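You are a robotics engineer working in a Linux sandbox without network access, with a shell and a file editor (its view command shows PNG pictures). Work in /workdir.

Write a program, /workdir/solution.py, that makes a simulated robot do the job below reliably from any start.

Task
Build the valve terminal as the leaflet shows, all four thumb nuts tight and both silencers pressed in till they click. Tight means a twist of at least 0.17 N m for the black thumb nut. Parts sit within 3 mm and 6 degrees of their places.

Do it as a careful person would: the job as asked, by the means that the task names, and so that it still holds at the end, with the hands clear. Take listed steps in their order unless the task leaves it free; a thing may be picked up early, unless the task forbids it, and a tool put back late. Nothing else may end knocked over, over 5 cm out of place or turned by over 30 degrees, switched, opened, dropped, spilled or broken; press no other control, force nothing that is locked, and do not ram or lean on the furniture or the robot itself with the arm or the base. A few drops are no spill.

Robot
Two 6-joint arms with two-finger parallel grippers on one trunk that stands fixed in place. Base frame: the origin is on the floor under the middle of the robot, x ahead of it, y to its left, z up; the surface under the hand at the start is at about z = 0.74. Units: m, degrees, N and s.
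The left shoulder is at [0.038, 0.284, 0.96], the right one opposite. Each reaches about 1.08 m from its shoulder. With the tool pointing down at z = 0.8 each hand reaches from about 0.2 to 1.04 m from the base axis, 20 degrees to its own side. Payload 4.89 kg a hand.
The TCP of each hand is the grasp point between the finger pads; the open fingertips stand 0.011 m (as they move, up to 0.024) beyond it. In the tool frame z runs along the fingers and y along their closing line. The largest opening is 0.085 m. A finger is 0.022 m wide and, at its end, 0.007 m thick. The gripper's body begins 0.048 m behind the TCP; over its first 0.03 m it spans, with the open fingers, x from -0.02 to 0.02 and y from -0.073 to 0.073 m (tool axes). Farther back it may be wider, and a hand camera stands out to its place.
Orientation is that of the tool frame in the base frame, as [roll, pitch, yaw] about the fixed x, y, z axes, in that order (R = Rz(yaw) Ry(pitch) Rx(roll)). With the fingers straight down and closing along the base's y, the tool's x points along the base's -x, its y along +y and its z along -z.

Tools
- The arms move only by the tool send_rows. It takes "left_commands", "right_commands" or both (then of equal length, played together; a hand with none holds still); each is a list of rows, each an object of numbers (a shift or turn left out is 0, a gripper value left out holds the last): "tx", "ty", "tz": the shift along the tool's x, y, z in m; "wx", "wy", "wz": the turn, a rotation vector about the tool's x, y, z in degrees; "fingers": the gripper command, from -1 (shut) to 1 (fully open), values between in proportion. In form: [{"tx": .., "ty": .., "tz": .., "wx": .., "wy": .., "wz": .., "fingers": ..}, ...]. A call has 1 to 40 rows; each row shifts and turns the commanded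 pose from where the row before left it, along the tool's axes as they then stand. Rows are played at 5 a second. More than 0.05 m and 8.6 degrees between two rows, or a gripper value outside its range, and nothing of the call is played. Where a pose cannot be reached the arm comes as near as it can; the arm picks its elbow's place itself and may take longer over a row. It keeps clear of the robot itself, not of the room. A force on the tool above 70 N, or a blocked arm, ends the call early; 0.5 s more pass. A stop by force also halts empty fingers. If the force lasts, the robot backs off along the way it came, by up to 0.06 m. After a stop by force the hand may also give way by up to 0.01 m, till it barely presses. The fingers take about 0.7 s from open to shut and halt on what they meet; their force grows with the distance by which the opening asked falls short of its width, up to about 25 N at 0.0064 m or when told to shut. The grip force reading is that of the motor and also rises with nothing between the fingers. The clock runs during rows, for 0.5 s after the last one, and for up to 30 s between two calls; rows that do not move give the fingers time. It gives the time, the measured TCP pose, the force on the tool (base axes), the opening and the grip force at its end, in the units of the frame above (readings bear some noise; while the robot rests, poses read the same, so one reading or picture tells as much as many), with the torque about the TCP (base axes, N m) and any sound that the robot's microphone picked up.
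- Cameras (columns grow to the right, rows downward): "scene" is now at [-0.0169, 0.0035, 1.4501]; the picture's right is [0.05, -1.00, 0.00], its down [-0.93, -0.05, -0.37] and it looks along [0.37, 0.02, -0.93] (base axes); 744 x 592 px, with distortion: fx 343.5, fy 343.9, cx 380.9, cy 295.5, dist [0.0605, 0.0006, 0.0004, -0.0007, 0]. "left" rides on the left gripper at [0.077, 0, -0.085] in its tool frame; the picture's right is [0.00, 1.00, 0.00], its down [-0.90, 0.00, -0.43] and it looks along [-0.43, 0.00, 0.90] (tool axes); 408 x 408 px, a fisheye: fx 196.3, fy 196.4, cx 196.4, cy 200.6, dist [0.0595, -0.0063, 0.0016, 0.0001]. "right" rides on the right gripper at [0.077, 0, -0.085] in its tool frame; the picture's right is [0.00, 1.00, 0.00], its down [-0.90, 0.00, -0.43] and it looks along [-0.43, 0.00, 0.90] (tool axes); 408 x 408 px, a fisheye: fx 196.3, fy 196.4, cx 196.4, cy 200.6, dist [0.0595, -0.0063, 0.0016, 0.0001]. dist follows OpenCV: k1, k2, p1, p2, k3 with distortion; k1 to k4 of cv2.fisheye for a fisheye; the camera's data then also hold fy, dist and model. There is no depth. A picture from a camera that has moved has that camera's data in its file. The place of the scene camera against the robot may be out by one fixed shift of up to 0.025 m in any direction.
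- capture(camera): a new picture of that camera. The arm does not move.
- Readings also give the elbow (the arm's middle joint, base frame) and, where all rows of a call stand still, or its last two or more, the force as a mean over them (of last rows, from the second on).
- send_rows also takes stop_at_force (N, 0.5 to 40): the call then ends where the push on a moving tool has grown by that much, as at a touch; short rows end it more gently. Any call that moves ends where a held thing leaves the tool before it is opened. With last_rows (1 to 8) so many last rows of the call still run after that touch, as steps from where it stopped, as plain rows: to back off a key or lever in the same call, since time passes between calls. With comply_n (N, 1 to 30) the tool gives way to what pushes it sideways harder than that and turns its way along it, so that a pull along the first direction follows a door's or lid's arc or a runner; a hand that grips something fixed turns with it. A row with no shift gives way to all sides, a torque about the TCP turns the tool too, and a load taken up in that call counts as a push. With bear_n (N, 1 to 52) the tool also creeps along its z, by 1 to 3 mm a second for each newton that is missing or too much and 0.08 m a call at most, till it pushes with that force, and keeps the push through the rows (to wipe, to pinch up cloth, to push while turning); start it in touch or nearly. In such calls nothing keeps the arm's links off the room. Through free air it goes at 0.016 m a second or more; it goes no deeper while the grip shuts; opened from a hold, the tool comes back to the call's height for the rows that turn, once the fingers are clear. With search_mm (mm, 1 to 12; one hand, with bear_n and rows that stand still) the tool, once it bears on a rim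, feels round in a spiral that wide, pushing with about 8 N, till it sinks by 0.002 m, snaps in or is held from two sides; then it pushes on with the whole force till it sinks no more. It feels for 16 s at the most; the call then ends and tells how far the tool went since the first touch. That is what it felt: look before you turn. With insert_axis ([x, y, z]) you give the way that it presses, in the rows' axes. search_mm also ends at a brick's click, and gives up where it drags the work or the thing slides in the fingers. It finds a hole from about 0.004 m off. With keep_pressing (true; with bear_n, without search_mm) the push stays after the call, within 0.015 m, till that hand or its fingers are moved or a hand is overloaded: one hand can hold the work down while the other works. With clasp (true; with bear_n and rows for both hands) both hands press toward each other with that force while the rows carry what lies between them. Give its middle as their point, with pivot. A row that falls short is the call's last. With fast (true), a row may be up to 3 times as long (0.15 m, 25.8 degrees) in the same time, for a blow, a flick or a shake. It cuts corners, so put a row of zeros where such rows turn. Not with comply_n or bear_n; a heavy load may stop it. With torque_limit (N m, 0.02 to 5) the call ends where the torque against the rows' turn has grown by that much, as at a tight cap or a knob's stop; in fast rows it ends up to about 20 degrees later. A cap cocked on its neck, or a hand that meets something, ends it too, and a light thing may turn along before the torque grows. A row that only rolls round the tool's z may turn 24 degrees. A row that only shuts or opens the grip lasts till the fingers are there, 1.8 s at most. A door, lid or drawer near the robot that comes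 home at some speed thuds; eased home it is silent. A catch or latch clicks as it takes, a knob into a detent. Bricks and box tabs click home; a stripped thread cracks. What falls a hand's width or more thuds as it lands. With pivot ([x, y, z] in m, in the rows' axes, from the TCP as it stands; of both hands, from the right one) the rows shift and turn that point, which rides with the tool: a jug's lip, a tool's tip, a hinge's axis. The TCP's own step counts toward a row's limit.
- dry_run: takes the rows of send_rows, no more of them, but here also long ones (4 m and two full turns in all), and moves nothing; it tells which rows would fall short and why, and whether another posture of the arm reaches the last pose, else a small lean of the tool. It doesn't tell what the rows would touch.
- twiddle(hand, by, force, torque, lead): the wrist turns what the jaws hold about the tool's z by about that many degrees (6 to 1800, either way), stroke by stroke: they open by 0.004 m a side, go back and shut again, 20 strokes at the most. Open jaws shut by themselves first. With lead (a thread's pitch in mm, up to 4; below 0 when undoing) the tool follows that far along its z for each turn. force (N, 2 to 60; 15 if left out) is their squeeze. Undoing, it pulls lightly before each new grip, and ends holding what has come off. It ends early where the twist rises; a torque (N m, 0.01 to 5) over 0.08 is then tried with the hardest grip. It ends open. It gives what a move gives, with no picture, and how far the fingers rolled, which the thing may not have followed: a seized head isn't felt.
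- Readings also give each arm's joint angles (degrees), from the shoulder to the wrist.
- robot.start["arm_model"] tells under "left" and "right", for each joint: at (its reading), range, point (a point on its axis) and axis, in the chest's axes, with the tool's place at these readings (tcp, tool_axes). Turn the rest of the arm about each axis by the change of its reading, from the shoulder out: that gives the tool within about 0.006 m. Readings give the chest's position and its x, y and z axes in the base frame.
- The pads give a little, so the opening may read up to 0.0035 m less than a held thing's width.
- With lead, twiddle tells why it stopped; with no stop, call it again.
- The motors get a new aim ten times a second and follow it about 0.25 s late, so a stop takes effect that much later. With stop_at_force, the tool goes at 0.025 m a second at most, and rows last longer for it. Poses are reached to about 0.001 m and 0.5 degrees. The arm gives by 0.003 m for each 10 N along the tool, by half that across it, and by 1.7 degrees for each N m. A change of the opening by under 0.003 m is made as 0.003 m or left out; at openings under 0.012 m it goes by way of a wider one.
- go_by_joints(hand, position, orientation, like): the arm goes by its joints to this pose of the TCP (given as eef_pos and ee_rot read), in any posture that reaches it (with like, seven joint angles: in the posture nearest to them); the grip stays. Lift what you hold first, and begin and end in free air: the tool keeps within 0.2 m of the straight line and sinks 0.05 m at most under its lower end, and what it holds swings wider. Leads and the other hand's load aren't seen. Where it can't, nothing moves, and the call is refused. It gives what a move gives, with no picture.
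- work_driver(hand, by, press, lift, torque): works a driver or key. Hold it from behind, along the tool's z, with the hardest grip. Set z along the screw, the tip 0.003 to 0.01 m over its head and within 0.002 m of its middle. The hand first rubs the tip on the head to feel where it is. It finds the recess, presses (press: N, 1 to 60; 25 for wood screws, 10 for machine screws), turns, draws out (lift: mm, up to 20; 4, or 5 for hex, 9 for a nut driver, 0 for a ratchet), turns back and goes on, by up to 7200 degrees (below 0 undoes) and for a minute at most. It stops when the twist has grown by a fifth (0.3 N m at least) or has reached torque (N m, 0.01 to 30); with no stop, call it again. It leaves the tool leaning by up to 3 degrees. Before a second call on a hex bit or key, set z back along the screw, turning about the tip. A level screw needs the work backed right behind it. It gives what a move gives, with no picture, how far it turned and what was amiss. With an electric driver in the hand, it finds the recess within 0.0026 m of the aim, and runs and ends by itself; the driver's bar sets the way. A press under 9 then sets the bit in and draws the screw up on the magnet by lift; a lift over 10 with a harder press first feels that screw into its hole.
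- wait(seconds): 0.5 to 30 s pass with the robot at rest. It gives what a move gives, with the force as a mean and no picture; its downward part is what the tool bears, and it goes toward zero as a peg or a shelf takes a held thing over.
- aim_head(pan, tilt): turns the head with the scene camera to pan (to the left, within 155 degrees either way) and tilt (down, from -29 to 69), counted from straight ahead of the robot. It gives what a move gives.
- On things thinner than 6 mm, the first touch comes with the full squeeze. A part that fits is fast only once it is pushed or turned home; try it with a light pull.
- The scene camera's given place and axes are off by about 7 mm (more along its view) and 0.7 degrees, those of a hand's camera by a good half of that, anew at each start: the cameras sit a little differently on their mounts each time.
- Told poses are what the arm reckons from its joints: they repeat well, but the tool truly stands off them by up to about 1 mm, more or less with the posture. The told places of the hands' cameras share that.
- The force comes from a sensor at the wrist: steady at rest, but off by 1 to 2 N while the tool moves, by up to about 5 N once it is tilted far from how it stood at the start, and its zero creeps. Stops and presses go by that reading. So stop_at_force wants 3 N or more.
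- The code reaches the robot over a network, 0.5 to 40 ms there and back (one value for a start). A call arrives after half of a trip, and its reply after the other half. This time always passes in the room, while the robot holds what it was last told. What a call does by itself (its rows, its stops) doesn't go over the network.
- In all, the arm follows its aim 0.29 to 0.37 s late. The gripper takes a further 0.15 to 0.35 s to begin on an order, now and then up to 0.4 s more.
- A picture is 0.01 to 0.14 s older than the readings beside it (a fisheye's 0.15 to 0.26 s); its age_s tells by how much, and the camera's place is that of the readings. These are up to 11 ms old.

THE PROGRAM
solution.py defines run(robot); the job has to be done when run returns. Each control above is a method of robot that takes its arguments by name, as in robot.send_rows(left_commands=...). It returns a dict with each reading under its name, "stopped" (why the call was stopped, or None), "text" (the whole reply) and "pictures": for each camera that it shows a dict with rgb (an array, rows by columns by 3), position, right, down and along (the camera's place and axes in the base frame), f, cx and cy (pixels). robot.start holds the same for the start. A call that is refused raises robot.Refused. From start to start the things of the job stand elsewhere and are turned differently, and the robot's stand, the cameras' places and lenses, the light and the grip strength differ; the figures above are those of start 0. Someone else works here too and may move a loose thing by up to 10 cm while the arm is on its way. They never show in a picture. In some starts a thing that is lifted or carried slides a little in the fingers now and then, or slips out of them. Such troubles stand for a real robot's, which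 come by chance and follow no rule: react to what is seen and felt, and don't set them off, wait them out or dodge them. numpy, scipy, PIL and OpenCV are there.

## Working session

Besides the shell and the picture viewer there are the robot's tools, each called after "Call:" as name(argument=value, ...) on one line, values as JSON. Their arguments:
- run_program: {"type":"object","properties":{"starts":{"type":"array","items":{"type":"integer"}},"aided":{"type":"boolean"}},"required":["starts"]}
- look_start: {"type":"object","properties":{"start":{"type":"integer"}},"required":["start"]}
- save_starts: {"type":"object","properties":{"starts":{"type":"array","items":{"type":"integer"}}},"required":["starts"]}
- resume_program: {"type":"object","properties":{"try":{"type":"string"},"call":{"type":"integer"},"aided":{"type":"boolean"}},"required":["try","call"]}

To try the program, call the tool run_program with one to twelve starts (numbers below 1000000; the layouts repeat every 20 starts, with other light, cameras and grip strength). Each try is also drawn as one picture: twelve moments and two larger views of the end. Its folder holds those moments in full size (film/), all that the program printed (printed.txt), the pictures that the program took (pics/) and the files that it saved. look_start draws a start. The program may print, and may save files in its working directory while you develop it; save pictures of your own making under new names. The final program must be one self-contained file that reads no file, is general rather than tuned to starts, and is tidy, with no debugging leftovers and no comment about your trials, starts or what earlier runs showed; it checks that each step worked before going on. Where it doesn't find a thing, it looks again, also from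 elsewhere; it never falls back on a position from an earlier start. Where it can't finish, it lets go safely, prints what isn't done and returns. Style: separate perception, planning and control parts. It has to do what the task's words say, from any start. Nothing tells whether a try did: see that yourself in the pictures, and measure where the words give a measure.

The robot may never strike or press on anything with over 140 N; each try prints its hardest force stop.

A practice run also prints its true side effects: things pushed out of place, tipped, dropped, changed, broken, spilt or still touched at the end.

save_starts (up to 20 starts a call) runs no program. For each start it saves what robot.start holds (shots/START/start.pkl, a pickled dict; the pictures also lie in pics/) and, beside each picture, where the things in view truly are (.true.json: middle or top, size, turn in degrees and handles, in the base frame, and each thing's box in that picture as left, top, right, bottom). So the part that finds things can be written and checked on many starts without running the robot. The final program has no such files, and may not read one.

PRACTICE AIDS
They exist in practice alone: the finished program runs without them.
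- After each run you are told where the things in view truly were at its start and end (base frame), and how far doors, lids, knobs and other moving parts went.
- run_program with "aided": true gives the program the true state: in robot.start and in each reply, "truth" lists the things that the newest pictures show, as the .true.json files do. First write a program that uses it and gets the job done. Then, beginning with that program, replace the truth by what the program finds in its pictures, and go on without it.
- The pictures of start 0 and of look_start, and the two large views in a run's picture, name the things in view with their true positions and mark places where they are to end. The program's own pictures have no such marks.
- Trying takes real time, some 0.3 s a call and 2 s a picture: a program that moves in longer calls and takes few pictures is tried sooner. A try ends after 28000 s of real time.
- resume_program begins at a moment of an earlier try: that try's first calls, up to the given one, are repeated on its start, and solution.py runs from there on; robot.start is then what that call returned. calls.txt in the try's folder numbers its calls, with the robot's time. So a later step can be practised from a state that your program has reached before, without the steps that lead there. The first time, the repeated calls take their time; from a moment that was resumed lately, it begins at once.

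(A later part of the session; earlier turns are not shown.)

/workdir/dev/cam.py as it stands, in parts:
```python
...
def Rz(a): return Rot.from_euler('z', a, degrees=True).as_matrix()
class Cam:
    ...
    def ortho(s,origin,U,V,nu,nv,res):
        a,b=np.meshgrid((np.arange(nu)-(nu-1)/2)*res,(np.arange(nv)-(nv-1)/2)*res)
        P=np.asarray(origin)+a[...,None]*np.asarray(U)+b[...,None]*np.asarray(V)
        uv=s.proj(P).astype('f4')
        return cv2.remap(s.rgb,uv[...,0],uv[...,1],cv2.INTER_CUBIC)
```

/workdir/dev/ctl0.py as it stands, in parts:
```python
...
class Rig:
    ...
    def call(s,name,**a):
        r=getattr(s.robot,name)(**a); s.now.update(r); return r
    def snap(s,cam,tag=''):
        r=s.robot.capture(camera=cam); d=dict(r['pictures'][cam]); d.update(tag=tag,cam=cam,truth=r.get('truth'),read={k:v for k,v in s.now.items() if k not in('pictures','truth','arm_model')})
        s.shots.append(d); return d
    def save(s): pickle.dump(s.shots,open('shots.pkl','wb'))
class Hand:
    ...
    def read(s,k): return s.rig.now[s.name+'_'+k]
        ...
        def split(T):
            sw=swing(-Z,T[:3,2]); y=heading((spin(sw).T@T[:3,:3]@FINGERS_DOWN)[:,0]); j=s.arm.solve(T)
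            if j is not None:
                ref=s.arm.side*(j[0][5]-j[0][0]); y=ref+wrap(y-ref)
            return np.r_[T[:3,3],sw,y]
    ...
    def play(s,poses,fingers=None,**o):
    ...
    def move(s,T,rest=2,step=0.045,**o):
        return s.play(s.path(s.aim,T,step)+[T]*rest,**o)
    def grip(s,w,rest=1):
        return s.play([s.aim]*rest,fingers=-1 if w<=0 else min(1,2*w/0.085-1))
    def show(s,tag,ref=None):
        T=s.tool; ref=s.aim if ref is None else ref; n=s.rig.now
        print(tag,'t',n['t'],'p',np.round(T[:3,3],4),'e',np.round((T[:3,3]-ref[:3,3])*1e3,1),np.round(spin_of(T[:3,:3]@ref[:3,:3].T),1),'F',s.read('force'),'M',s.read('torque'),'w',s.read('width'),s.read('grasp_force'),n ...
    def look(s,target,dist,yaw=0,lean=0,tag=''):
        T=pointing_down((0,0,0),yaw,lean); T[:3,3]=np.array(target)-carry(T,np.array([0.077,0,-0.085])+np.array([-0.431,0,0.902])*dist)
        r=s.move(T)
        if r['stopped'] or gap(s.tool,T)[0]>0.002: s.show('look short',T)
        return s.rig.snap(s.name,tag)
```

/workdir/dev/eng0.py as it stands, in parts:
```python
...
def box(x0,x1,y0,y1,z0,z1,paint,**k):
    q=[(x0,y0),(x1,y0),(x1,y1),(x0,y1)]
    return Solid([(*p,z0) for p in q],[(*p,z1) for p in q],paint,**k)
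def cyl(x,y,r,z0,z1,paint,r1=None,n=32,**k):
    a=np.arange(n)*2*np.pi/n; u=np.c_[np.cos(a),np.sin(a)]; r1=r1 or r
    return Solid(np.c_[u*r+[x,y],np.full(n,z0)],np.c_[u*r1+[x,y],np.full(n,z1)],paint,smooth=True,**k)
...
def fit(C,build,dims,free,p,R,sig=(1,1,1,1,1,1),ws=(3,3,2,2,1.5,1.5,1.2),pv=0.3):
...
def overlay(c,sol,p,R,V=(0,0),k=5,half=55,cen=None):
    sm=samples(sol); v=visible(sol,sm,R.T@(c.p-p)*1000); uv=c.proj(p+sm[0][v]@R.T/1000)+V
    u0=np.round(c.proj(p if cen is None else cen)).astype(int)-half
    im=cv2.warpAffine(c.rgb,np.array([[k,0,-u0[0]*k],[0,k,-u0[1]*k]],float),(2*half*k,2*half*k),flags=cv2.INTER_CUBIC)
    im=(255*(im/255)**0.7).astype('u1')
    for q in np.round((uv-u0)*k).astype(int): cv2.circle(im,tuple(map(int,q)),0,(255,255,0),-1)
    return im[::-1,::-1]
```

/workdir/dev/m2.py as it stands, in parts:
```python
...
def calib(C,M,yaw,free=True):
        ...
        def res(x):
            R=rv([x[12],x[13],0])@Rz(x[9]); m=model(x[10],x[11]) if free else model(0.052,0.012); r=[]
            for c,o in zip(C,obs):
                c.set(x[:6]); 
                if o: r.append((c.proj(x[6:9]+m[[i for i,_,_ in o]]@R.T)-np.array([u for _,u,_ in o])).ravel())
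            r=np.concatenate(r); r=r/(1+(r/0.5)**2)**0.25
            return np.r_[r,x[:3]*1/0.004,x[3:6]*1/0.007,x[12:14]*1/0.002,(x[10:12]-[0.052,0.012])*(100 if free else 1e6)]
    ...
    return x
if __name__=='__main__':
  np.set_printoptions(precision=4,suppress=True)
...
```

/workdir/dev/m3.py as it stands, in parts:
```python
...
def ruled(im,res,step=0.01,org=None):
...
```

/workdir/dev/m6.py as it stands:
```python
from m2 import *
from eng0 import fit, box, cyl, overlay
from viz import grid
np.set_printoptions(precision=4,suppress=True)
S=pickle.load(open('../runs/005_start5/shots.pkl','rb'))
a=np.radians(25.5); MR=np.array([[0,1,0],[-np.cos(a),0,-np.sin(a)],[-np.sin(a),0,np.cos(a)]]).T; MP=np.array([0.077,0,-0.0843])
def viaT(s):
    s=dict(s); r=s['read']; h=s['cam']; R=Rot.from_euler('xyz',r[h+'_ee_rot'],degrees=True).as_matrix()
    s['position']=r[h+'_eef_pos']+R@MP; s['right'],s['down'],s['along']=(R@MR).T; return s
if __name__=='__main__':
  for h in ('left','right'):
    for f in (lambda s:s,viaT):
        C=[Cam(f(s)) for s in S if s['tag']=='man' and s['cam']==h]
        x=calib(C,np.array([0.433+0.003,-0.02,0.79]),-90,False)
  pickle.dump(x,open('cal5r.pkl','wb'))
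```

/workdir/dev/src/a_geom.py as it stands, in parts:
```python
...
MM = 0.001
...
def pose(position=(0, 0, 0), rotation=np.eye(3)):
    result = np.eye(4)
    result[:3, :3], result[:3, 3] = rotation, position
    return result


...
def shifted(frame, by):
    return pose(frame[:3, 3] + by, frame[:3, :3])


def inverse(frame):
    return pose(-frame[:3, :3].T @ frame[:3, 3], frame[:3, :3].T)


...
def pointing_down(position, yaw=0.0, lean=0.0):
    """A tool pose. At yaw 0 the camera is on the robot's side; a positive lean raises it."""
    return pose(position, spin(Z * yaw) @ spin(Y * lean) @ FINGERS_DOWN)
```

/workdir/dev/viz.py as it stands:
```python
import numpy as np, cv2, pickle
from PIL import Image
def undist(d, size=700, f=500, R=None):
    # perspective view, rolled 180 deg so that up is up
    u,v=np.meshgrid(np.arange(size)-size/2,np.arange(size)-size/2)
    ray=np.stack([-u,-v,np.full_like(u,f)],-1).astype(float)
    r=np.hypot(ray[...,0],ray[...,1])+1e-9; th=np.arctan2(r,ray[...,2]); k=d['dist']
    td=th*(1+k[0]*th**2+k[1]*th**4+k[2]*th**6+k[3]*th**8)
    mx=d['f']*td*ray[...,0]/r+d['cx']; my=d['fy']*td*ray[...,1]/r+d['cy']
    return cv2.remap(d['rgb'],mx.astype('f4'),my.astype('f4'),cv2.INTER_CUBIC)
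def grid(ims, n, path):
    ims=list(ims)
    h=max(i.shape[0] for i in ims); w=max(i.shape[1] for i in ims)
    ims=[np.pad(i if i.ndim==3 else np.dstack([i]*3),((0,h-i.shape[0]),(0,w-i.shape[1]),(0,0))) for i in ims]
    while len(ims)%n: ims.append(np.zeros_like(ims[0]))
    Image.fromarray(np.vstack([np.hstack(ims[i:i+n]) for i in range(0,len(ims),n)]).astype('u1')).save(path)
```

```bash
cd /workdir/dev; cat > m7.py <<'EOF'
from m6 import *
from m3 import ruled
x=pickle.load(open('cal5r.pkl','rb'))
def V(tag): return [Cam(viaT(s),x[:6]) for s in S if s['tag']==tag]
ims=[]
def coil(w,y0,y1,h,hr,pw,p1,z0,z1,ly): return [box(-w/2,w/2,y0,y1,0,h,1),box(-pw/2,pw/2,y1,p1,z0,z1,1),cyl(0,0,hr,h,h+.01,2,flat=True),cyl(0,ly,1.5,z1,z1+.5,2,flat=True)]
d=dict(w=28,y0=-16,y1=16,h=30,hr=3.2,pw=22,p1=30,z0=4,z1=26,ly=23)
C=V('coil'); d,p,R,v=fit(C,coil,d,[k for k in d],np.array([0.286,0.111,0.752])+Rz(-18)@[0,-0.007,0],Rz(-18),sig=(1,1,.1,.1,.1,1),pv=1,ws=(4,4,3,3,2,2,1.5,1.5,1.2))
ims+=[overlay(c,coil(**d),p,R,q,cen=p+[0,0,0.015],k=4,half=45) for c,q in zip(C,v)]
def nut(r,h,hr,b,br): return [cyl(0,0,br,0,b,1),cyl(0,0,r,b,h,1),cyl(0,0,hr,h,h+.01,2,flat=True)]
C=V('nut')
d,p,R,v=fit(C,nut,dict(r=12.5,h=15,hr=3,b=4,br=7),['r','h','hr','b','br'],np.array([0.328,-0.15,0.752]),np.eye(3),pv=1,sig=(1,1,.01,.01,.01,.01),ws=(4,4,3,3,2,2,1.5,1.5))
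ims+=[overlay(c,nut(**d),p,R,q,cen=p+R@[0,0,0.007],k=7,half=25) for c,q in zip(C,v)]
G=[Cam(viaT(s)) for s in S if s['tag']=='grip']
c=np.array([0.42,-0.05,1.0]); res=0.0004
g=[ruled((255*(G[k].ortho(c+[0,0,0.06],[-1,0,0],[0,0,-1],620,500,res)/255)**.6).astype('u1'),res,0.02,org=(0,0.06)) for k in (0,1,3)]
grid(ims,4,'../tmp/a.png'); grid(g,3,'../tmp/b.png')
EOF
python3 m7.py
```

```text
p [0.2847 0.105  0.7521] rpy [  0.2  -0.1 -17.2] {'w': 27.64, 'y0': -15.58, 'y1': 15.67, 'h': 30.13, 'hr': 3.23, 'pw': 21.61, 'p1': 29.99, 'z0': 5.64, 'z1': 24.8, 'ly': 21.37} mad 0.2 [-0.4  0.1  0.5  0.4 -0.3  0.4 -0.2  0.5 -0.4  0.2]
p [ 0.3287 -0.1498  0.752 ] rpy [-0.  0. -0.] {'r': 12.55, 'h': 15.17, 'hr': 3.18, 'b': 5.3, 'br': 9.6} mad 0.26 [ 0.1 -0.1  0.  -0.2  0.2 -0.3]
```

View /workdir/tmp/a.png

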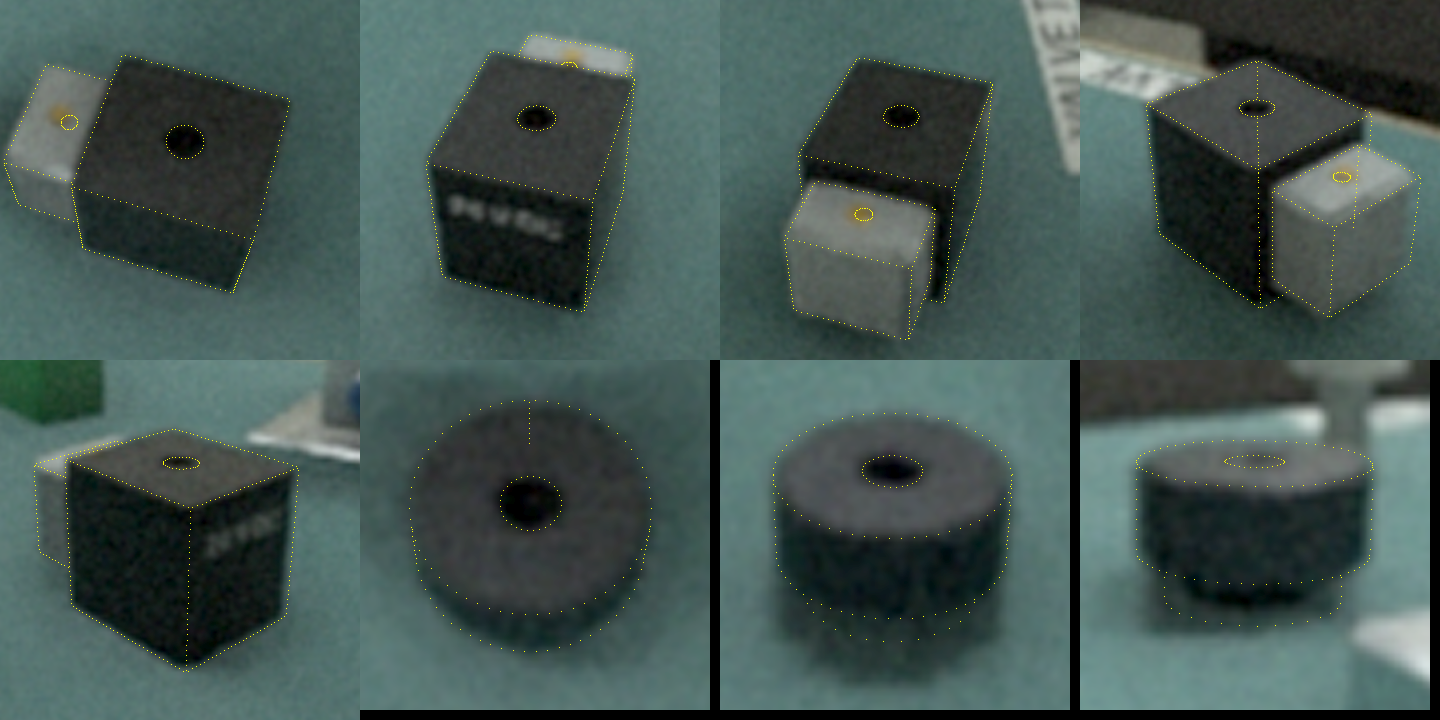

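View /workdir/tmp/b.png

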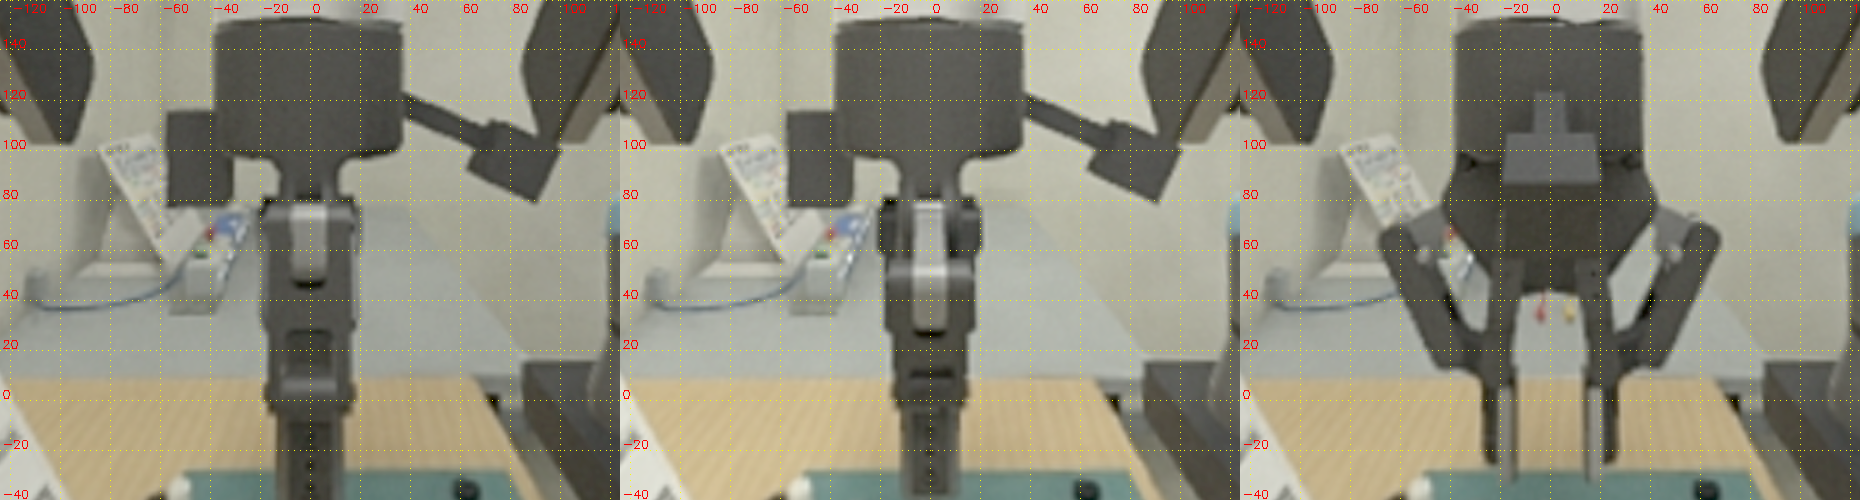

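```bash
cd /workdir/dev; python3 - <<'EOF'
s=open('cam.py').read()+open('m1.py').read().split("if __name__")[0].split('grid\n',1)[1]+open('m2.py').read().split("if __name__")[0].split('\n',1)[1]+open('eng0.py').read().split('\n',1)[1]
s=s.replace("    for c,o in zip(C,obs):\n        e=r[k","    for c,o in []:\n        e=r[k")
s+='''
a_=np.radians(25.5); MR=np.array([[0,1,0],[-np.cos(a_),0,-np.sin(a_)],[-np.sin(a_),0,np.cos(a_)]]).T; MP=np.array([0.077,0,-0.0843])
def viaT(s):
    s=dict(s); r=s['read']; h=s['cam']; R=Rot.from_euler('xyz',r[h+'_ee_rot'],degrees=True).as_matrix()
    s['position']=r[h+'_eef_pos']+R@MP; s['right'],s['down'],s['along']=(R@MR).T; return s
def m_valve(): return [box(-13,13,-45,45,0,30,1),box(-12,12,-44,8,30,44,1),cyl(0,24,3.2,30,30.01,2,flat=True),box(-11,11,-21.5,-5.5,44,44.01,3,flat=True)]
def m_plate(): return [box(-13,13,-45,45,0,16,1),cyl(0,24,3.2,16,16.01,2,flat=True),cyl(0,-30,3.2,16,16.01,2,flat=True)]
def m_coil(): return [box(-14,14,-16,16,0,30,1),box(-11,11,16,30,5,25,1),cyl(0,0,3.2,30,30.01,2,flat=True)]
def m_nut(): return [cyl(0,0,12.5,5,15,1),cyl(0,0,3.2,15,15.01,2,flat=True)]
def m_sil(): return [cyl(0,0,4,0,16,1),cyl(0,0,9,16,52,1),cyl(0,0,9,52,55,1,r1=7)]
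def calibrate(g,h,M,yaw):
    c=M+Rz(yaw)@[-0.026,0,0]; C=[]
    for z,y in ((0.90,-110),(0.90,-20),(0.96,70)):
        h.move(pointing_down(c*[1,1,0]+[0,0,z],y*h.arm.side)); C.append(Cam(viaT(g.snap(h.name,'man'))))
    C.append(Cam(viaT(h.look(c,0.22,0,-20,'man'))))
    x=calib(C,M+Rz(yaw)@[0,-0.001,0],yaw,False); R=Rz(x[9])
    h.delta=x[:6]; h.M=pose(x[6:9]+R@[0,0.001,0],R)
def fetch(g,h,model,P,G,w,flat=True):
    hov=shifted(P@G,Z*0.07)
    h.move(shifted(h.aim,Z*max(0,0.94-h.aim[2,3])),rest=0); h.move(shifted(hov,Z*(0.94-hov[2,3])),rest=0,fingers=2*(w+0.02)/0.085-1); h.move(hov); h.aim=h.tool
    c=Cam(viaT(g.snap(h.name,'hover')),h.delta)
    _,p,R,_=fit([c],model,{},[],P[:3,3],P[:3,:3],sig=(3,3,.01,.01,.01,3),pv=0.001); P=pose(p,R)
    h.move(P@G); h.show('at')
    c=Cam(viaT(g.snap(h.name,'at')),h.delta)
    _,p,R,_=fit([c],model,{},[],P[:3,3],P[:3,:3],sig=(3,3,.01,.01,.01,3),pv=0.001,ws=(2,2,1.5)); P=pose(p,R)
    G=inverse(P)@h.tool
    h.grip(0); h.show('shut'); g.snap(h.name,'shut')
    h.move(shifted(h.aim,Z*(0.95-h.aim[2,3]))); h.show('up'); g.snap(h.name,'up')
    return G
'''
open('per0.py','w').write(s)
EOF
cat > ex4.py <<'EOF'
def run(robot):
    np.set_printoptions(precision=4,suppress=True,linewidth=200)
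    g=Rig(robot); L,R=g.hands['left'],g.hands['right']
    T=robot.start['truth']; get=lambda n:[t for t in T if t['name']==n]
    M=np.array(get('valve manifold')[0]['centre']); M[2]=0.79
    R.move(pointing_down((0.40,-0.55,1.3)))
    h=L; calibrate(g,h,M,-90)
    v=get('blue valve')[0]
    P=pose(np.array(v['centre'])-Z*0.022,Rz(v['yaw']))
    G0=pointing_down((0,0,0.034),90); G=fetch(g,h,m_valve,P,G0,0.026)
    G[0,3]=0; G[:3,:3]=G0[:3,:3]; print('G',G[:3,3])
    S=h.M@pose((-0.104,0,0))
    h.move(shifted(S@G,Z*0.13),rest=0)
    for dx,dy in ((0,0),(0.5,0),(1,0),(1.5,0),(2,0),(-0.5,0),(-1,0),(-1.5,0),(0,1),(0,2),(0,-1),(0,-2)):
        A=S@pose((dx*MM,dy*MM,0.075))@G
        h.move(shifted(A,Z*0.004)); h.aim=h.tool; h.move(A)
        if dx==0 and dy==0: g.snap(h.name,'over')
        h.show(f'-- {dx} {dy}',S@pose((0,0,0.071))@G)
        h.move(shifted(A,-Z*0.014),step=0.002,rest=0,stop_at_force=4); h.show('  down',S@pose((0,0,0.071))@G)
        h.move(shifted(h.aim,Z*(A[2,3]+0.003-h.aim[2,3])),rest=0)
    g.snap(h.name,'over')
    g.save()
EOF
cat src/a_geom.py src/k_arm.py ctl0.py per0.py ex4.py > ../solution.py
```

```text
(no output)
```

Call:
run_program(starts=[5], aided=true)

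```text
start 5: the program ran to its end; ended at 98 s after 70 calls; force stops 0; side effects: vt blue is still touched; picture: runs/006_start5/film.png
truly, at the start (base frame, m): valve manifold middle [0.433, -0.02, 0.806], turned -90.0 degrees; blue valve middle [0.532, 0.296, 0.774], turned -2.0 degrees; solenoid coil middle [0.251, 0.268, 0.767], turned 50.0 degrees; green valve middle [0.402, 0.236, 0.774], turned -25.0 degrees; solenoid coil middle [0.286, 0.111, 0.767], turned -18.0 degrees; orange valve middle [0.308, 0.358, 0.774], turned -99.0 degrees; solenoid coil middle [0.391, 0.394, 0.763], turned -172.0 degrees; red blanking plate middle [0.264, -0.238, 0.76], turned -136.0 degrees; black thumb nut middle [0.277, -0.367, 0.759], turned -152.0 degrees; black thumb nut middle [0.49, -0.218, 0.759], turned -17.0 degrees; black thumb nut middle [0.556, -0.362, 0.75], turned 121.0 degrees; black thumb nut middle [0.328, -0.15, 0.759], turned 0.0 degrees; white silencer middle [0.279, -0.104, 0.779], turned -164.0 degrees; white silencer middle [0.524, -0.309, 0.779], turned 52.0 degrees; valve terminal leaflet middle [0.686, -0.097, 0.873], turned -92.0 degrees; valve terminal board middle [0.383, -0.02, 0.755], turned -90.0 degrees
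truly, at the end (base frame, m): valve manifold middle [0.433, -0.02, 0.806], turned -90.0 degrees; blue valve middle [0.43, 0.084, 0.891], turned -90.0 degrees; solenoid coil middle [0.251, 0.268, 0.767], turned 50.0 degrees; green valve middle [0.402, 0.236, 0.774], turned -25.0 degrees; solenoid coil middle [0.286, 0.111, 0.767], turned -18.0 degrees; orange valve middle [0.308, 0.358, 0.774], turned -99.0 degrees; solenoid coil middle [0.39, 0.395, 0.76], turned -171.0 degrees; red blanking plate middle [0.264, -0.238, 0.76], turned -136.0 degrees; black thumb nut middle [0.277, -0.367, 0.759], turned -152.0 degrees; black thumb nut middle [0.49, -0.218, 0.759], turned -17.0 degrees; black thumb nut middle [0.556, -0.362, 0.75], turned 122.0 degrees; black thumb nut middle [0.328, -0.15, 0.759], turned 0.0 degrees; white silencer middle [0.279, -0.104, 0.779], turned -164.0 degrees; white silencer middle [0.524, -0.309, 0.779], turned 52.0 degrees; valve terminal board middle [0.383, -0.02, 0.755], turned -90.0 degrees; valve terminal leaflet middle [0.686, -0.097, 0.873], turned -92.0 degrees
. ] F [0.3, -0.4, -1.4] M [0.05, 0.04, 0.0] w 0.0259 25.4  []
  down t 70.5 p [0.4327 0.0849 0.8856] e [ 0.2  0.7 -9.8] [-0.1 -0.  -0. ] F [0.0, -0.3, -1.2] M [0.05, -0.02, 0.0] w 0.0259 25.4  []
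-- -1.5 0 t 74.0 p [0.4326 0.0857 0.8996] e [0.1 1.5 4.2] [ 0.4 -0.1 -0. ] F [0.1, -0.1, -1.3] M [0.0, 0.01, -0.01] w 0.0259 26.1  []
  down t 75.5 p [0.4327 0.0857 0.8947] e [ 0.2  1.5 -0.7] [ 0.4 -0.1 -0. ] F [0.1, -0.5, 1.0] M [0.04, -0.01, 0.0] w 0.0259 25.9 stopped in row 5 (left hand): the force on the tool changed by as much as was asked; the commanded pose now lies on the row's line, as far along as the tool got ["stopped in row 5 (left hand): the force on the tool changed by as much as was asked; the commanded pose now lies on the row's line, as far along as the tool got"]
-- 0 1 t 79.1 p [0.4336 0.0838 0.8996] e [ 1.1 -0.4  4.2] [-0.1 -0.  -0. ] F [0.0, -0.4, -1.2] M [0.05, 0.0, 0.0] w 0.0259 25.7  []
  down t 81.4 p [0.4333 0.0841 0.8857] e [ 0.8 -0.1 -9.7] [-0.1 -0.  -0. ] F [0.3, -0.3, -1.6] M [0.05, 0.03, 0.0] w 0.0259 26.0  []
-- 0 2 t 84.9 p [0.4345 0.084  0.8992] e [ 2.  -0.2  3.8] [-0.1 -0.  -0. ] F [0.1, 0.0, -1.4] M [-0.01, 0.01, 0.0] w 0.0259 25.8  []
  down t 86.5 p [0.4339 0.0841 0.8942] e [ 1.4 -0.1 -1.2] [-0.1 -0.  -0. ] F [0.3, 0.4, -1.2] M [-0.05, 0.04, 0.0] w 0.0259 25.8 stopped in row 6 (left hand): the force on the tool changed by as much as was asked; the commanded pose now lies on the row's line, as far along as the tool got ["stopped in row 6 (left hand): the force on the tool changed by as much as was asked; the commanded pose now lies on the row's line, as far along as the tool got"]
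-- 0 -1 t 90.0 p [0.432  0.084  0.8996] e [-0.5 -0.2  4.2] [ 0.4 -0.1 -0. ] F [0.4, -0.4, -1.3] M [0.04, 0.05, 0.0] w 0.0259 25.9  []
  down t 92.4 p [0.432  0.0841 0.885 ] e [ -0.5  -0.1 -10.4] [ 0.4 -0.1 -0. ] F [0.1, 0.2, -0.9] M [-0.01, -0.03, 0.0] w 0.0259 25.3  []
-- 0 -2 t 95.9 p [0.4309 0.0842 0.8997] e [-1.6  0.   4.3] [-0.1 -0.1 -0. ] F [0.4, -0.6, -1.3] M [0.09, 0.04, 0.0] w 0.0259 25.6  []
  down t 97.5 p [0.4312 0.0843 0.8943] e [-1.3  0.1 -1.1] [-0.1 -0.2 -0. ] F [1.9, -0.2, -0.7] M [0.02, -0.01, 0.01] w 0.0259 25.8 stopped in row 5 (left hand): the force on the tool changed by as much as was asked; the commanded pose now lies on the row's line, as far along as the tool got ["stopped in row 5 (left hand): the force on the tool changed by as much as was asked; the commanded pose now lies on the row's line, as far along as the tool got"]
```

```bash
cd /workdir/dev; sed -i "s/s.read('grasp_force'),n\['stopped'\] or '',\[l for l in n\['text'\].split('\\\\n') if not l.startswith(('left','right','chest','head','t:'))\]/s.read('grasp_force'),[l[:220] for l in n['text'].split('\\\\n') if not l.startswith(('left','right','chest','head','t:')) and 'as much as was asked' not in l],'STOP' if n['stopped'] else ''/" ctl0.py; grep -c STOP ctl0.py; cut -c1-150 ../runs/006_start5/printed.txt | head -26; python3 -c "
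from viz import *
S=pickle.load(open('../runs/006_start5/shots.pkl','rb'))
grid([cv2.resize(s['rgb'][::-1,::-1],None,fx=1.5,fy=1.5,interpolation=cv2.INTER_CUBIC) for s in S if s['tag'] in ('hover','at','over')][:3],3,'../tmp/a.png')
"
```

```text
1
delta mm [-0.8438  2.3589  0.6349] deg [-0.0333 -0.0426  0.0257] M [  0.4316  -0.0198   0.7906 -89.886 ] pitch [0.052 0.012] tilt [-0.0001 -0.0004] rm
p [0.5316 0.2956 0.752 ] rpy [ 0.   0.  -2.5] {} mad 0.19 [0. 0.]
at t 24.9 p [0.5315 0.2961 0.7859] e [-0.1  0.5 -0.1] [-0.1  0.1  0.2] F [0.3, 0.0, 0.3] M [0.0, 0.05, 0.0] w 0.0464 0.0  []
p [0.5314 0.2961 0.752 ] rpy [ 0.  0. -3.] {} mad 0.28 [-0.  0.]
shut t 26.5 p [0.5315 0.296  0.7861] e [-0.1  0.4  0.1] [-0.1  0.   0.2] F [0.7, -0.5, 0.1] M [0.06, -0.02, -0.03] w 0.0259 25.8  []
up t 28.4 p [0.5317 0.2956 0.95  ] e [ 0.1 -0.   0. ] [-0.1  0.   0.2] F [0.4, -0.1, -1.4] M [0.03, 0.06, -0.01] w 0.0259 25.2  []
G [0.     0.     0.0339]
-- 0 0 t 34.2 p [0.4319 0.0836 0.8994] e [-0.6 -0.6  4. ] [ 0.1 -0.2  0.2] F [0.1, -0.4, -1.3] M [0.05, 0.01, 0.0] w 0.0259 25.8  []
  down t 36.5 p [0.4318 0.0838 0.8853] e [ -0.7  -0.4 -10.1] [ 0.1 -0.2  0.2] F [0.2, -0.3, -1.2] M [0.03, 0.03, 0.0] w 0.0259 25.9  []
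-- 0.5 0 t 40.0 p [0.4324 0.0833 0.8998] e [-0.1 -0.9  4.4] [-0.  -0.2 -0.3] F [-0.2, 0.0, -1.3] M [-0.01, -0.02, 0.0] w 0.0259 25.7  []
  down t 42.3 p [0.4321 0.0834 0.8852] e [ -0.4  -0.8 -10.2] [ 0.1 -0.2 -0.3] F [0.4, -0.3, -1.7] M [0.03, 0.05, 0.01] w 0.0259 26.3  []
-- 1 0 t 45.8 p [0.4324 0.0835 0.8996] e [-0.1 -0.7  4.2] [ 0.1 -0.3  0.2] F [-0.1, -0.4, -1.7] M [0.06, -0.02, -0.01] w 0.0259 25.4  []
  down t 48.1 p [0.4324 0.0837 0.8855] e [-0.1 -0.5 -9.9] [ 0.1 -0.2  0.2] F [0.5, 0.1, -1.4] M [-0.03, 0.06, 0.0] w 0.0259 25.6  []
-- 1.5 0 t 51.6 p [0.4328 0.0824 0.8995] e [ 0.3 -1.8  4.1] [-0.   0.1  0.2] F [0.0, -0.3, -1.7] M [0.04, 0.01, 0.0] w 0.0259 25.8  []
  down t 53.8 p [0.4327 0.0833 0.8879] e [ 0.2 -0.9 -7.5] [0.1 0.1 0.1] F [0.6, 2.5, -2.1] M [0.11, 0.1, 0.07] w 0.0259 25.7 stopped in row 8 (left ha
-- 2 0 t 57.3 p [0.4327 0.0822 0.8993] e [ 0.2 -2.   3.9] [-0.1 -0.  -0. ] F [-0.1, 0.1, -1.6] M [-0.02, -0.03, 0.0] w 0.0259 25.7  []
  down t 58.8 p [0.4325 0.0823 0.895 ] e [ 0.  -1.9 -0.4] [-0.1 -0.  -0. ] F [0.2, -0.1, -1.2] M [0.02, 0.03, 0.0] w 0.0259 26.0 stopped in row 5 (lef
-- -0.5 0 t 62.3 p [0.4326 0.085  0.8991] e [0.1 0.8 3.7] [-0.1 -0.  -0. ] F [0.0, -0.7, -1.4] M [0.1, -0.01, -0.01] w 0.0259 26.4  []
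  down t 64.6 p [0.4327 0.0848 0.8854] e [  0.2   0.6 -10. ] [-0.1 -0.  -0. ] F [0.0, -0.4, -1.3] M [0.01, -0.02, -0.01] w 0.0259 25.5  []
-- -1 0 t 68.1 p [0.4327 0.0847 0.8992] e [0.2 0.5 3.8] [-0.1 -0.  -0. ] F [0.3, -0.4, -1.4] M [0.05, 0.04, 0.0] w 0.0259 25.4  []
  down t 70.5 p [0.4327 0.0849 0.8856] e [ 0.2  0.7 -9.8] [-0.1 -0.  -0. ] F [0.0, -0.3, -1.2] M [0.05, -0.02, 0.0] w 0.0259 25.4  []
-- -1.5 0 t 74.0 p [0.4326 0.0857 0.8996] e [0.1 1.5 4.2] [ 0.4 -0.1 -0. ] F [0.1, -0.1, -1.3] M [0.0, 0.01, -0.01] w 0.0259 26.1  []
  down t 75.5 p [0.4327 0.0857 0.8947] e [ 0.2  1.5 -0.7] [ 0.4 -0.1 -0. ] F [0.1, -0.5, 1.0] M [0.04, -0.01, 0.0] w 0.0259 25.9 stopped in row 5 (lef
-- 0 1 t 79.1 p [0.4336 0.0838 0.8996] e [ 1.1 -0.4  4.2] [-0.1 -0.  -0. ] F [0.0, -0.4, -1.2] M [0.05, 0.0, 0.0] w 0.0259 25.7  []
  down t 81.4 p [0.4333 0.0841 0.8857] e [ 0.8 -0.1 -9.7] [-0.1 -0.  -0. ] F [0.3, -0.3, -1.6] M [0.05, 0.03, 0.0] w 0.0259 26.0  []
-- 0 2 t 84.9 p [0.4345 0.084  0.8992] e [ 2.  -0.2  3.8] [-0.1 -0.  -0. ] F [0.1, 0.0, -1.4] M [-0.01, 0.01, 0.0] w 0.0259 25.8  []
```

View /workdir/tmp/a.png

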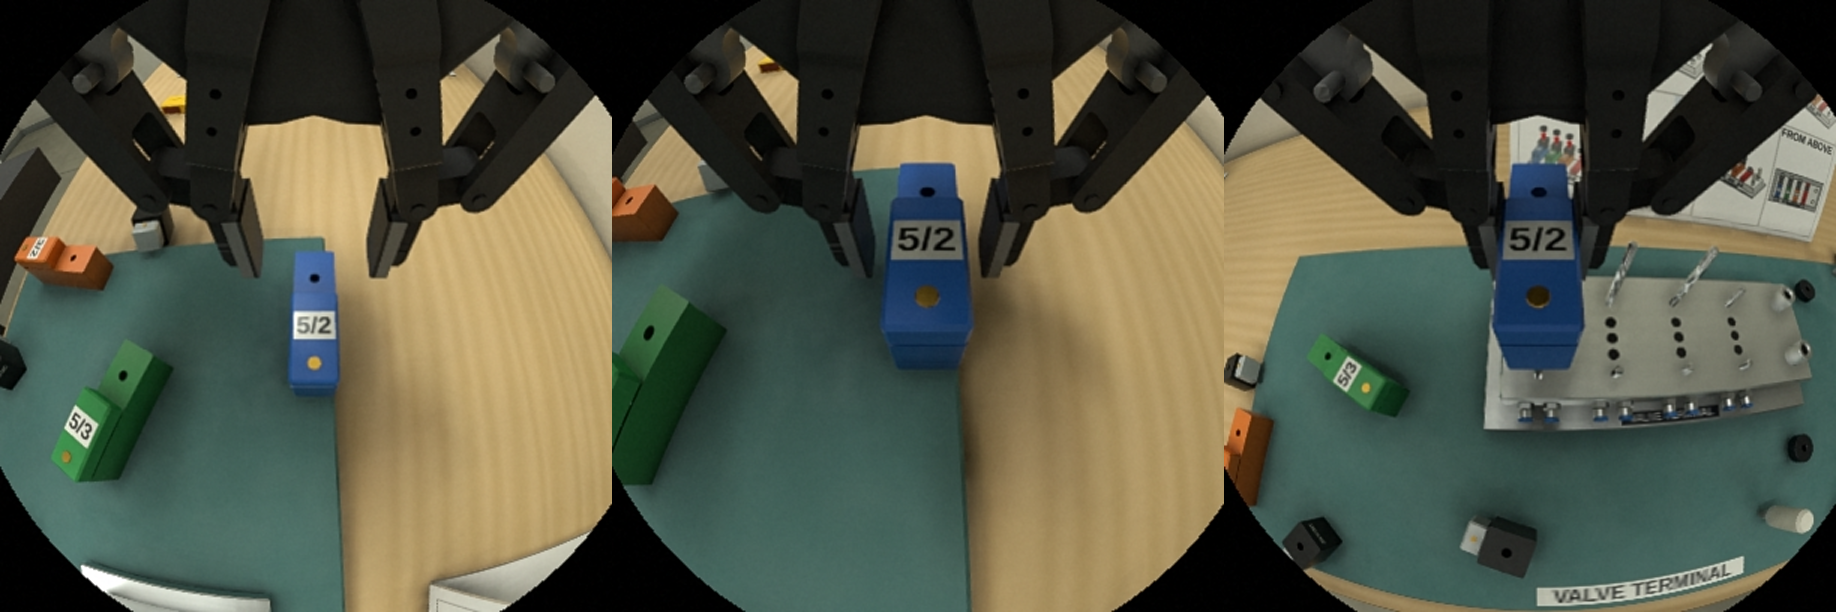

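```bash
cd /workdir/dev; cat > ex5.py <<'EOF'
def run(robot):
    np.set_printoptions(precision=4,suppress=True,linewidth=200)
    g=Rig(robot); L,R=g.hands['left'],g.hands['right']
    T=robot.start['truth']; get=lambda n:[t for t in T if t['name']==n]
    M=np.array(get('valve manifold')[0]['centre']); M[2]=0.79
    R.move(pointing_down((0.40,-0.55,1.3)))
    h=L; calibrate(g,h,M,-90)
    def over(S,G,up):
        A=shifted(S@G,Z*up)
        h.move(shifted(A,Z*(0.96-A[2,3])),rest=0); h.move(shifted(A,Z*0.004)); h.aim=h.tool; h.move(A); g.snap(h.name,'over'); h.show('over',S@G)
    def tr(n):
        d=g.snap(h.name,'after'); print('   truth',[(t['centre'],t['yaw'],t['tilt'],t['foot_top_z']) for t in d['truth'] if t['name']==n])
    v=get('blue valve')[0]
    P=pose(np.array(v['centre'])-Z*0.022,Rz(v['yaw']))
    G0=pointing_down((0,0,0.034),90); G=fetch(g,h,m_valve,P,G0,0.026)
    G[0,3]=0; G[:3,:3]=G0[:3,:3]
    S=h.M@pose((-0.104,0,0)); over(S,G,0.075)
    h.move(shifted(S@G,-Z*0.003),step=0.005,rest=0,stop_at_force=5); h.show('  down',S@G)
    h.grip(0.036); h.show('open',S@G); h.move(shifted(h.aim,Z*0.09)); tr('blue valve')
    v=get('solenoid coil')[1]
    P=pose(np.array(v['centre'])-Z*0.015+Rz(v['yaw'])@[0,-0.007,0],Rz(v['yaw']))
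    G0=pointing_down((0,0,0.034),90); G=fetch(g,h,m_coil,P,G0,0.028)
    G[0,3]=0; G[:3,:3]=G0[:3,:3]
    S=h.M@pose((-0.104,0.024,0.030)); over(S,G,0.045)
    h.move(shifted(S@G,-Z*0.003),step=0.005,rest=0,stop_at_force=5); h.show('  down',S@G)
    h.grip(0.038); h.show('open',S@G); h.move(shifted(h.aim,Z*0.09)); tr('solenoid coil')
    v=get('black thumb nut')[3]
    P=pose(np.array(v['centre'])-Z*0.007,Rz(-90))
    G0=pointing_down((0,0,0.028),90); G=fetch(g,h,m_nut,P,G0,0.025)
    G[0,3]=0; G[:3,:3]=G0[:3,:3]; print(G[:3,3])
    S=h.M@pose((-0.104,0.024,0.060)); over(S,G,0.016)
    h.move(shifted(S@G,-Z*0.003),step=0.002,rest=0,stop_at_force=4); h.show('  down',S@G); tr('black thumb nut')
    print(g.now['text'])
    for k in range(6):
        r=g.call('twiddle',hand='left',by=360 if k<2 else 900,lead=1.0,torque=0.25,force=15); h.aim=h.tool; h.show('twiddle',S@G); print(h.read('joint angles')); tr('black thumb nut')
        if 'twist' in r['text'] : break
    h.move(shifted(h.aim,Z*0.09)); tr('black thumb nut')
    v=get('white silencer')[0]
    P=pose(np.array(v['centre'])-Z*0.027,Rz(-90))
    G0=pointing_down((0,0,0.056),90); G=fetch(g,h,m_sil,P,G0,0.018)
    G[0,3]=0; G[:3,:3]=G0[:3,:3]; print(G[:3,3])
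    S=h.M@pose((0.109,-0.025,0.002)); over(S,G,0.022)
    h.move(shifted(S@G,-Z*0.003),step=0.002,rest=0,stop_at_force=4); h.show('  down',S@G); tr('white silencer')
    for f in (10,18,26):
        h.play([h.aim]*5,bear_n=f); h.show(f'bear {f}',S@G); tr('white silencer')
    h.grip(0.03); h.move(shifted(h.aim,Z*0.09)); tr('white silencer')
    g.save()
EOF
cat src/a_geom.py src/k_arm.py ctl0.py per0.py ex5.py > ../solution.py
```

```text
(no output)
```

Call:
run_program(starts=[5], aided=true)

```text
start 5: the program ran to its end; ended at 279 s after 96 calls; force stops 0; side effects: none; picture: runs/007_start5/film.png
truly, at the start (base frame, m): valve manifold middle [0.433, -0.02, 0.806], turned -90.0 degrees; blue valve middle [0.532, 0.296, 0.774], turned -2.0 degrees; solenoid coil middle [0.251, 0.268, 0.767], turned 50.0 degrees; green valve middle [0.402, 0.236, 0.774], turned -25.0 degrees; solenoid coil middle [0.286, 0.111, 0.767], turned -18.0 degrees; orange valve middle [0.308, 0.358, 0.774], turned -99.0 degrees; solenoid coil middle [0.391, 0.394, 0.763], turned -172.0 degrees; red blanking plate middle [0.264, -0.238, 0.76], turned -136.0 degrees; black thumb nut middle [0.277, -0.367, 0.759], turned -152.0 degrees; black thumb nut middle [0.49, -0.218, 0.759], turned -17.0 degrees; black thumb nut middle [0.556, -0.362, 0.75], turned 121.0 degrees; black thumb nut middle [0.328, -0.15, 0.759], turned 0.0 degrees; white silencer middle [0.279, -0.104, 0.779], turned -164.0 degrees; white silencer middle [0.524, -0.309, 0.779], turned 52.0 degrees; valve terminal leaflet middle [0.686, -0.097, 0.873], turned -92.0 degrees; valve terminal board middle [0.383, -0.02, 0.755], turned -90.0 degrees
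truly, at the end (base frame, m): valve manifold middle [0.433, -0.02, 0.806], turned -90.0 degrees; blue valve middle [0.433, 0.084, 0.812], turned -90.0 degrees; solenoid coil middle [0.251, 0.268, 0.767], turned 50.0 degrees; green valve middle [0.402, 0.236, 0.774], turned -25.0 degrees; solenoid coil middle [0.464, 0.084, 0.835], turned -90.0 degrees; orange valve middle [0.308, 0.358, 0.774], turned -99.0 degrees; solenoid coil middle [0.39, 0.395, 0.76], turned -172.0 degrees; red blanking plate middle [0.264, -0.238, 0.76], turned -136.0 degrees; black thumb nut middle [0.277, -0.367, 0.759], turned -152.0 degrees; black thumb nut middle [0.49, -0.218, 0.759], turned -17.0 degrees; black thumb nut middle [0.556, -0.362, 0.75], turned 122.0 degrees; black thumb nut middle [0.457, 0.084, 0.857], turned -23.0 degrees; white silencer middle [0.408, -0.13, 0.82], turned -166.0 degrees; white silencer middle [0.524, -0.309, 0.779], turned 52.0 degrees; valve terminal board middle [0.383, -0.02, 0.755], turned -90.0 degrees; valve terminal leaflet middle [0.686, -0.097, 0.873], turned -92.0 degrees
.1  0.   3. ] [  0.5   0.6 -40.8] F [0.2, 0.1, 0.8] M [-0.01, 0.04, 0.01] w 0.0375 0.0 ['fingers rolled: 559.0', 'strokes: 6', 'stopped: the twist at the wrist rose to the torque asked for'] STOP
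[25.5, 13.8, 0.0, 115.4, 128.7, 90.5, -15.1]
   truth [([0.277, -0.367, 0.759], -152.0, 0, [0.752, 0.767]), ([0.49, -0.218, 0.759], -17.0, 0, [0.752, 0.767]), ([0.556, -0.362, 0.75], 122.0, 22, [0.736, 0.763]), ([0.457, 0.084, 0.857], -23.0, 0, [0.85, 0.865])]
   truth [([0.277, -0.367, 0.759], -152.0, 0, [0.752, 0.767]), ([0.49, -0.218, 0.759], -17.0, 0, [0.752, 0.767]), ([0.556, -0.362, 0.75], 122.0, 22, [0.736, 0.763]), ([0.457, 0.084, 0.857], -23.0, 0, [0.85, 0.865])]
p [ 0.279  -0.1039  0.752 ] rpy [  0.    0.  -88.5] {} mad 0.25 [0. 0.]
at t 259.8 p [ 0.2795 -0.1032  0.8082] e [0.5 0.7 0.2] [ 0.  -0.3  0.1] F [0.4, 0.3, 0.5] M [-0.04, 0.06, 0.01] w 0.0375 0.1 [] 
p [ 0.2794 -0.104   0.752 ] rpy [  0.    0.  -87.9] {} mad 0.18 [-0.  0.]
shut t 261.3 p [ 0.2795 -0.1032  0.8083] e [0.5 0.7 0.3] [ 0.  -0.3  0.1] F [0.3, 0.0, 0.7] M [-0.02, 0.05, 0.01] w 0.0181 25.7 [] 
up t 263.2 p [ 0.279  -0.1033  0.9502] e [-0.   0.6  0.2] [ 0.1 -0.3  0.1] F [0.3, -0.3, -0.2] M [0.04, 0.05, 0.0] w 0.0181 25.5 [] 
[0.     0.0001 0.0562]
over t 267.4 p [ 0.4077 -0.1287  0.8712] e [-0.2  0.2 22.7] [ 0.1 -0.1 -0.1] F [0.1, 0.1, 0.5] M [-0.01, 0.03, 0.02] w 0.0181 25.8 [] 
  down t 270.5 p [ 0.4085 -0.1289  0.8512] e [0.6 0.  2.7] [-0.3 -0.2 -0. ] F [0.3, -0.8, 0.3] M [-0.03, 0.02, 0.01] w 0.0175 25.9 [] STOP
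   truth [([0.408, -0.129, 0.822], -165.0, 1, [0.795, 0.85]), ([0.524, -0.309, 0.779], 52.0, 0, [0.752, 0.807])]
bear 10 t 272.2 p [ 0.4088 -0.1293  0.8494] e [ 0.9 -0.4  0.9] [-0.3 -0.2 -0. ] F [1.8, -1.1, 8.4] M [-0.02, 0.08, 0.0] w 0.0175 25.8 [] 
   truth [([0.408, -0.13, 0.821], -165.0, 1, [0.793, 0.848]), ([0.524, -0.309, 0.779], 52.0, 0, [0.752, 0.807])]
bear 18 t 273.9 p [ 0.4085 -0.1298  0.8483] e [ 0.6 -0.9 -0.2] [-0.1 -0.  -0. ] F [-2.5, 0.4, 18.1] M [0.05, 0.12, 0.04] w 0.0175 25.5 ['heard: snap'] 
   truth [([0.408, -0.13, 0.82], -165.0, 0, [0.792, 0.847]), ([0.524, -0.309, 0.779], 52.0, 0, [0.752, 0.807])]
bear 26 t 275.7 p [ 0.4086 -0.1298  0.8482] e [ 0.7 -0.9 -0.3] [-0.2 -0.  -0.1] F [-3.5, 2.3, 24.7] M [0.05, 0.2, 0.02] w 0.0175 25.6 [] 
   truth [([0.408, -0.13, 0.82], -166.0, 0, [0.792, 0.847]), ([0.524, -0.309, 0.779], 52.0, 0, [0.752, 0.807])]
   truth [([0.408, -0.13, 0.82], -166.0, 0, [0.792, 0.847]), ([0.524, -0.309, 0.779], 52.0, 0, [0.752, 0.807])]
```

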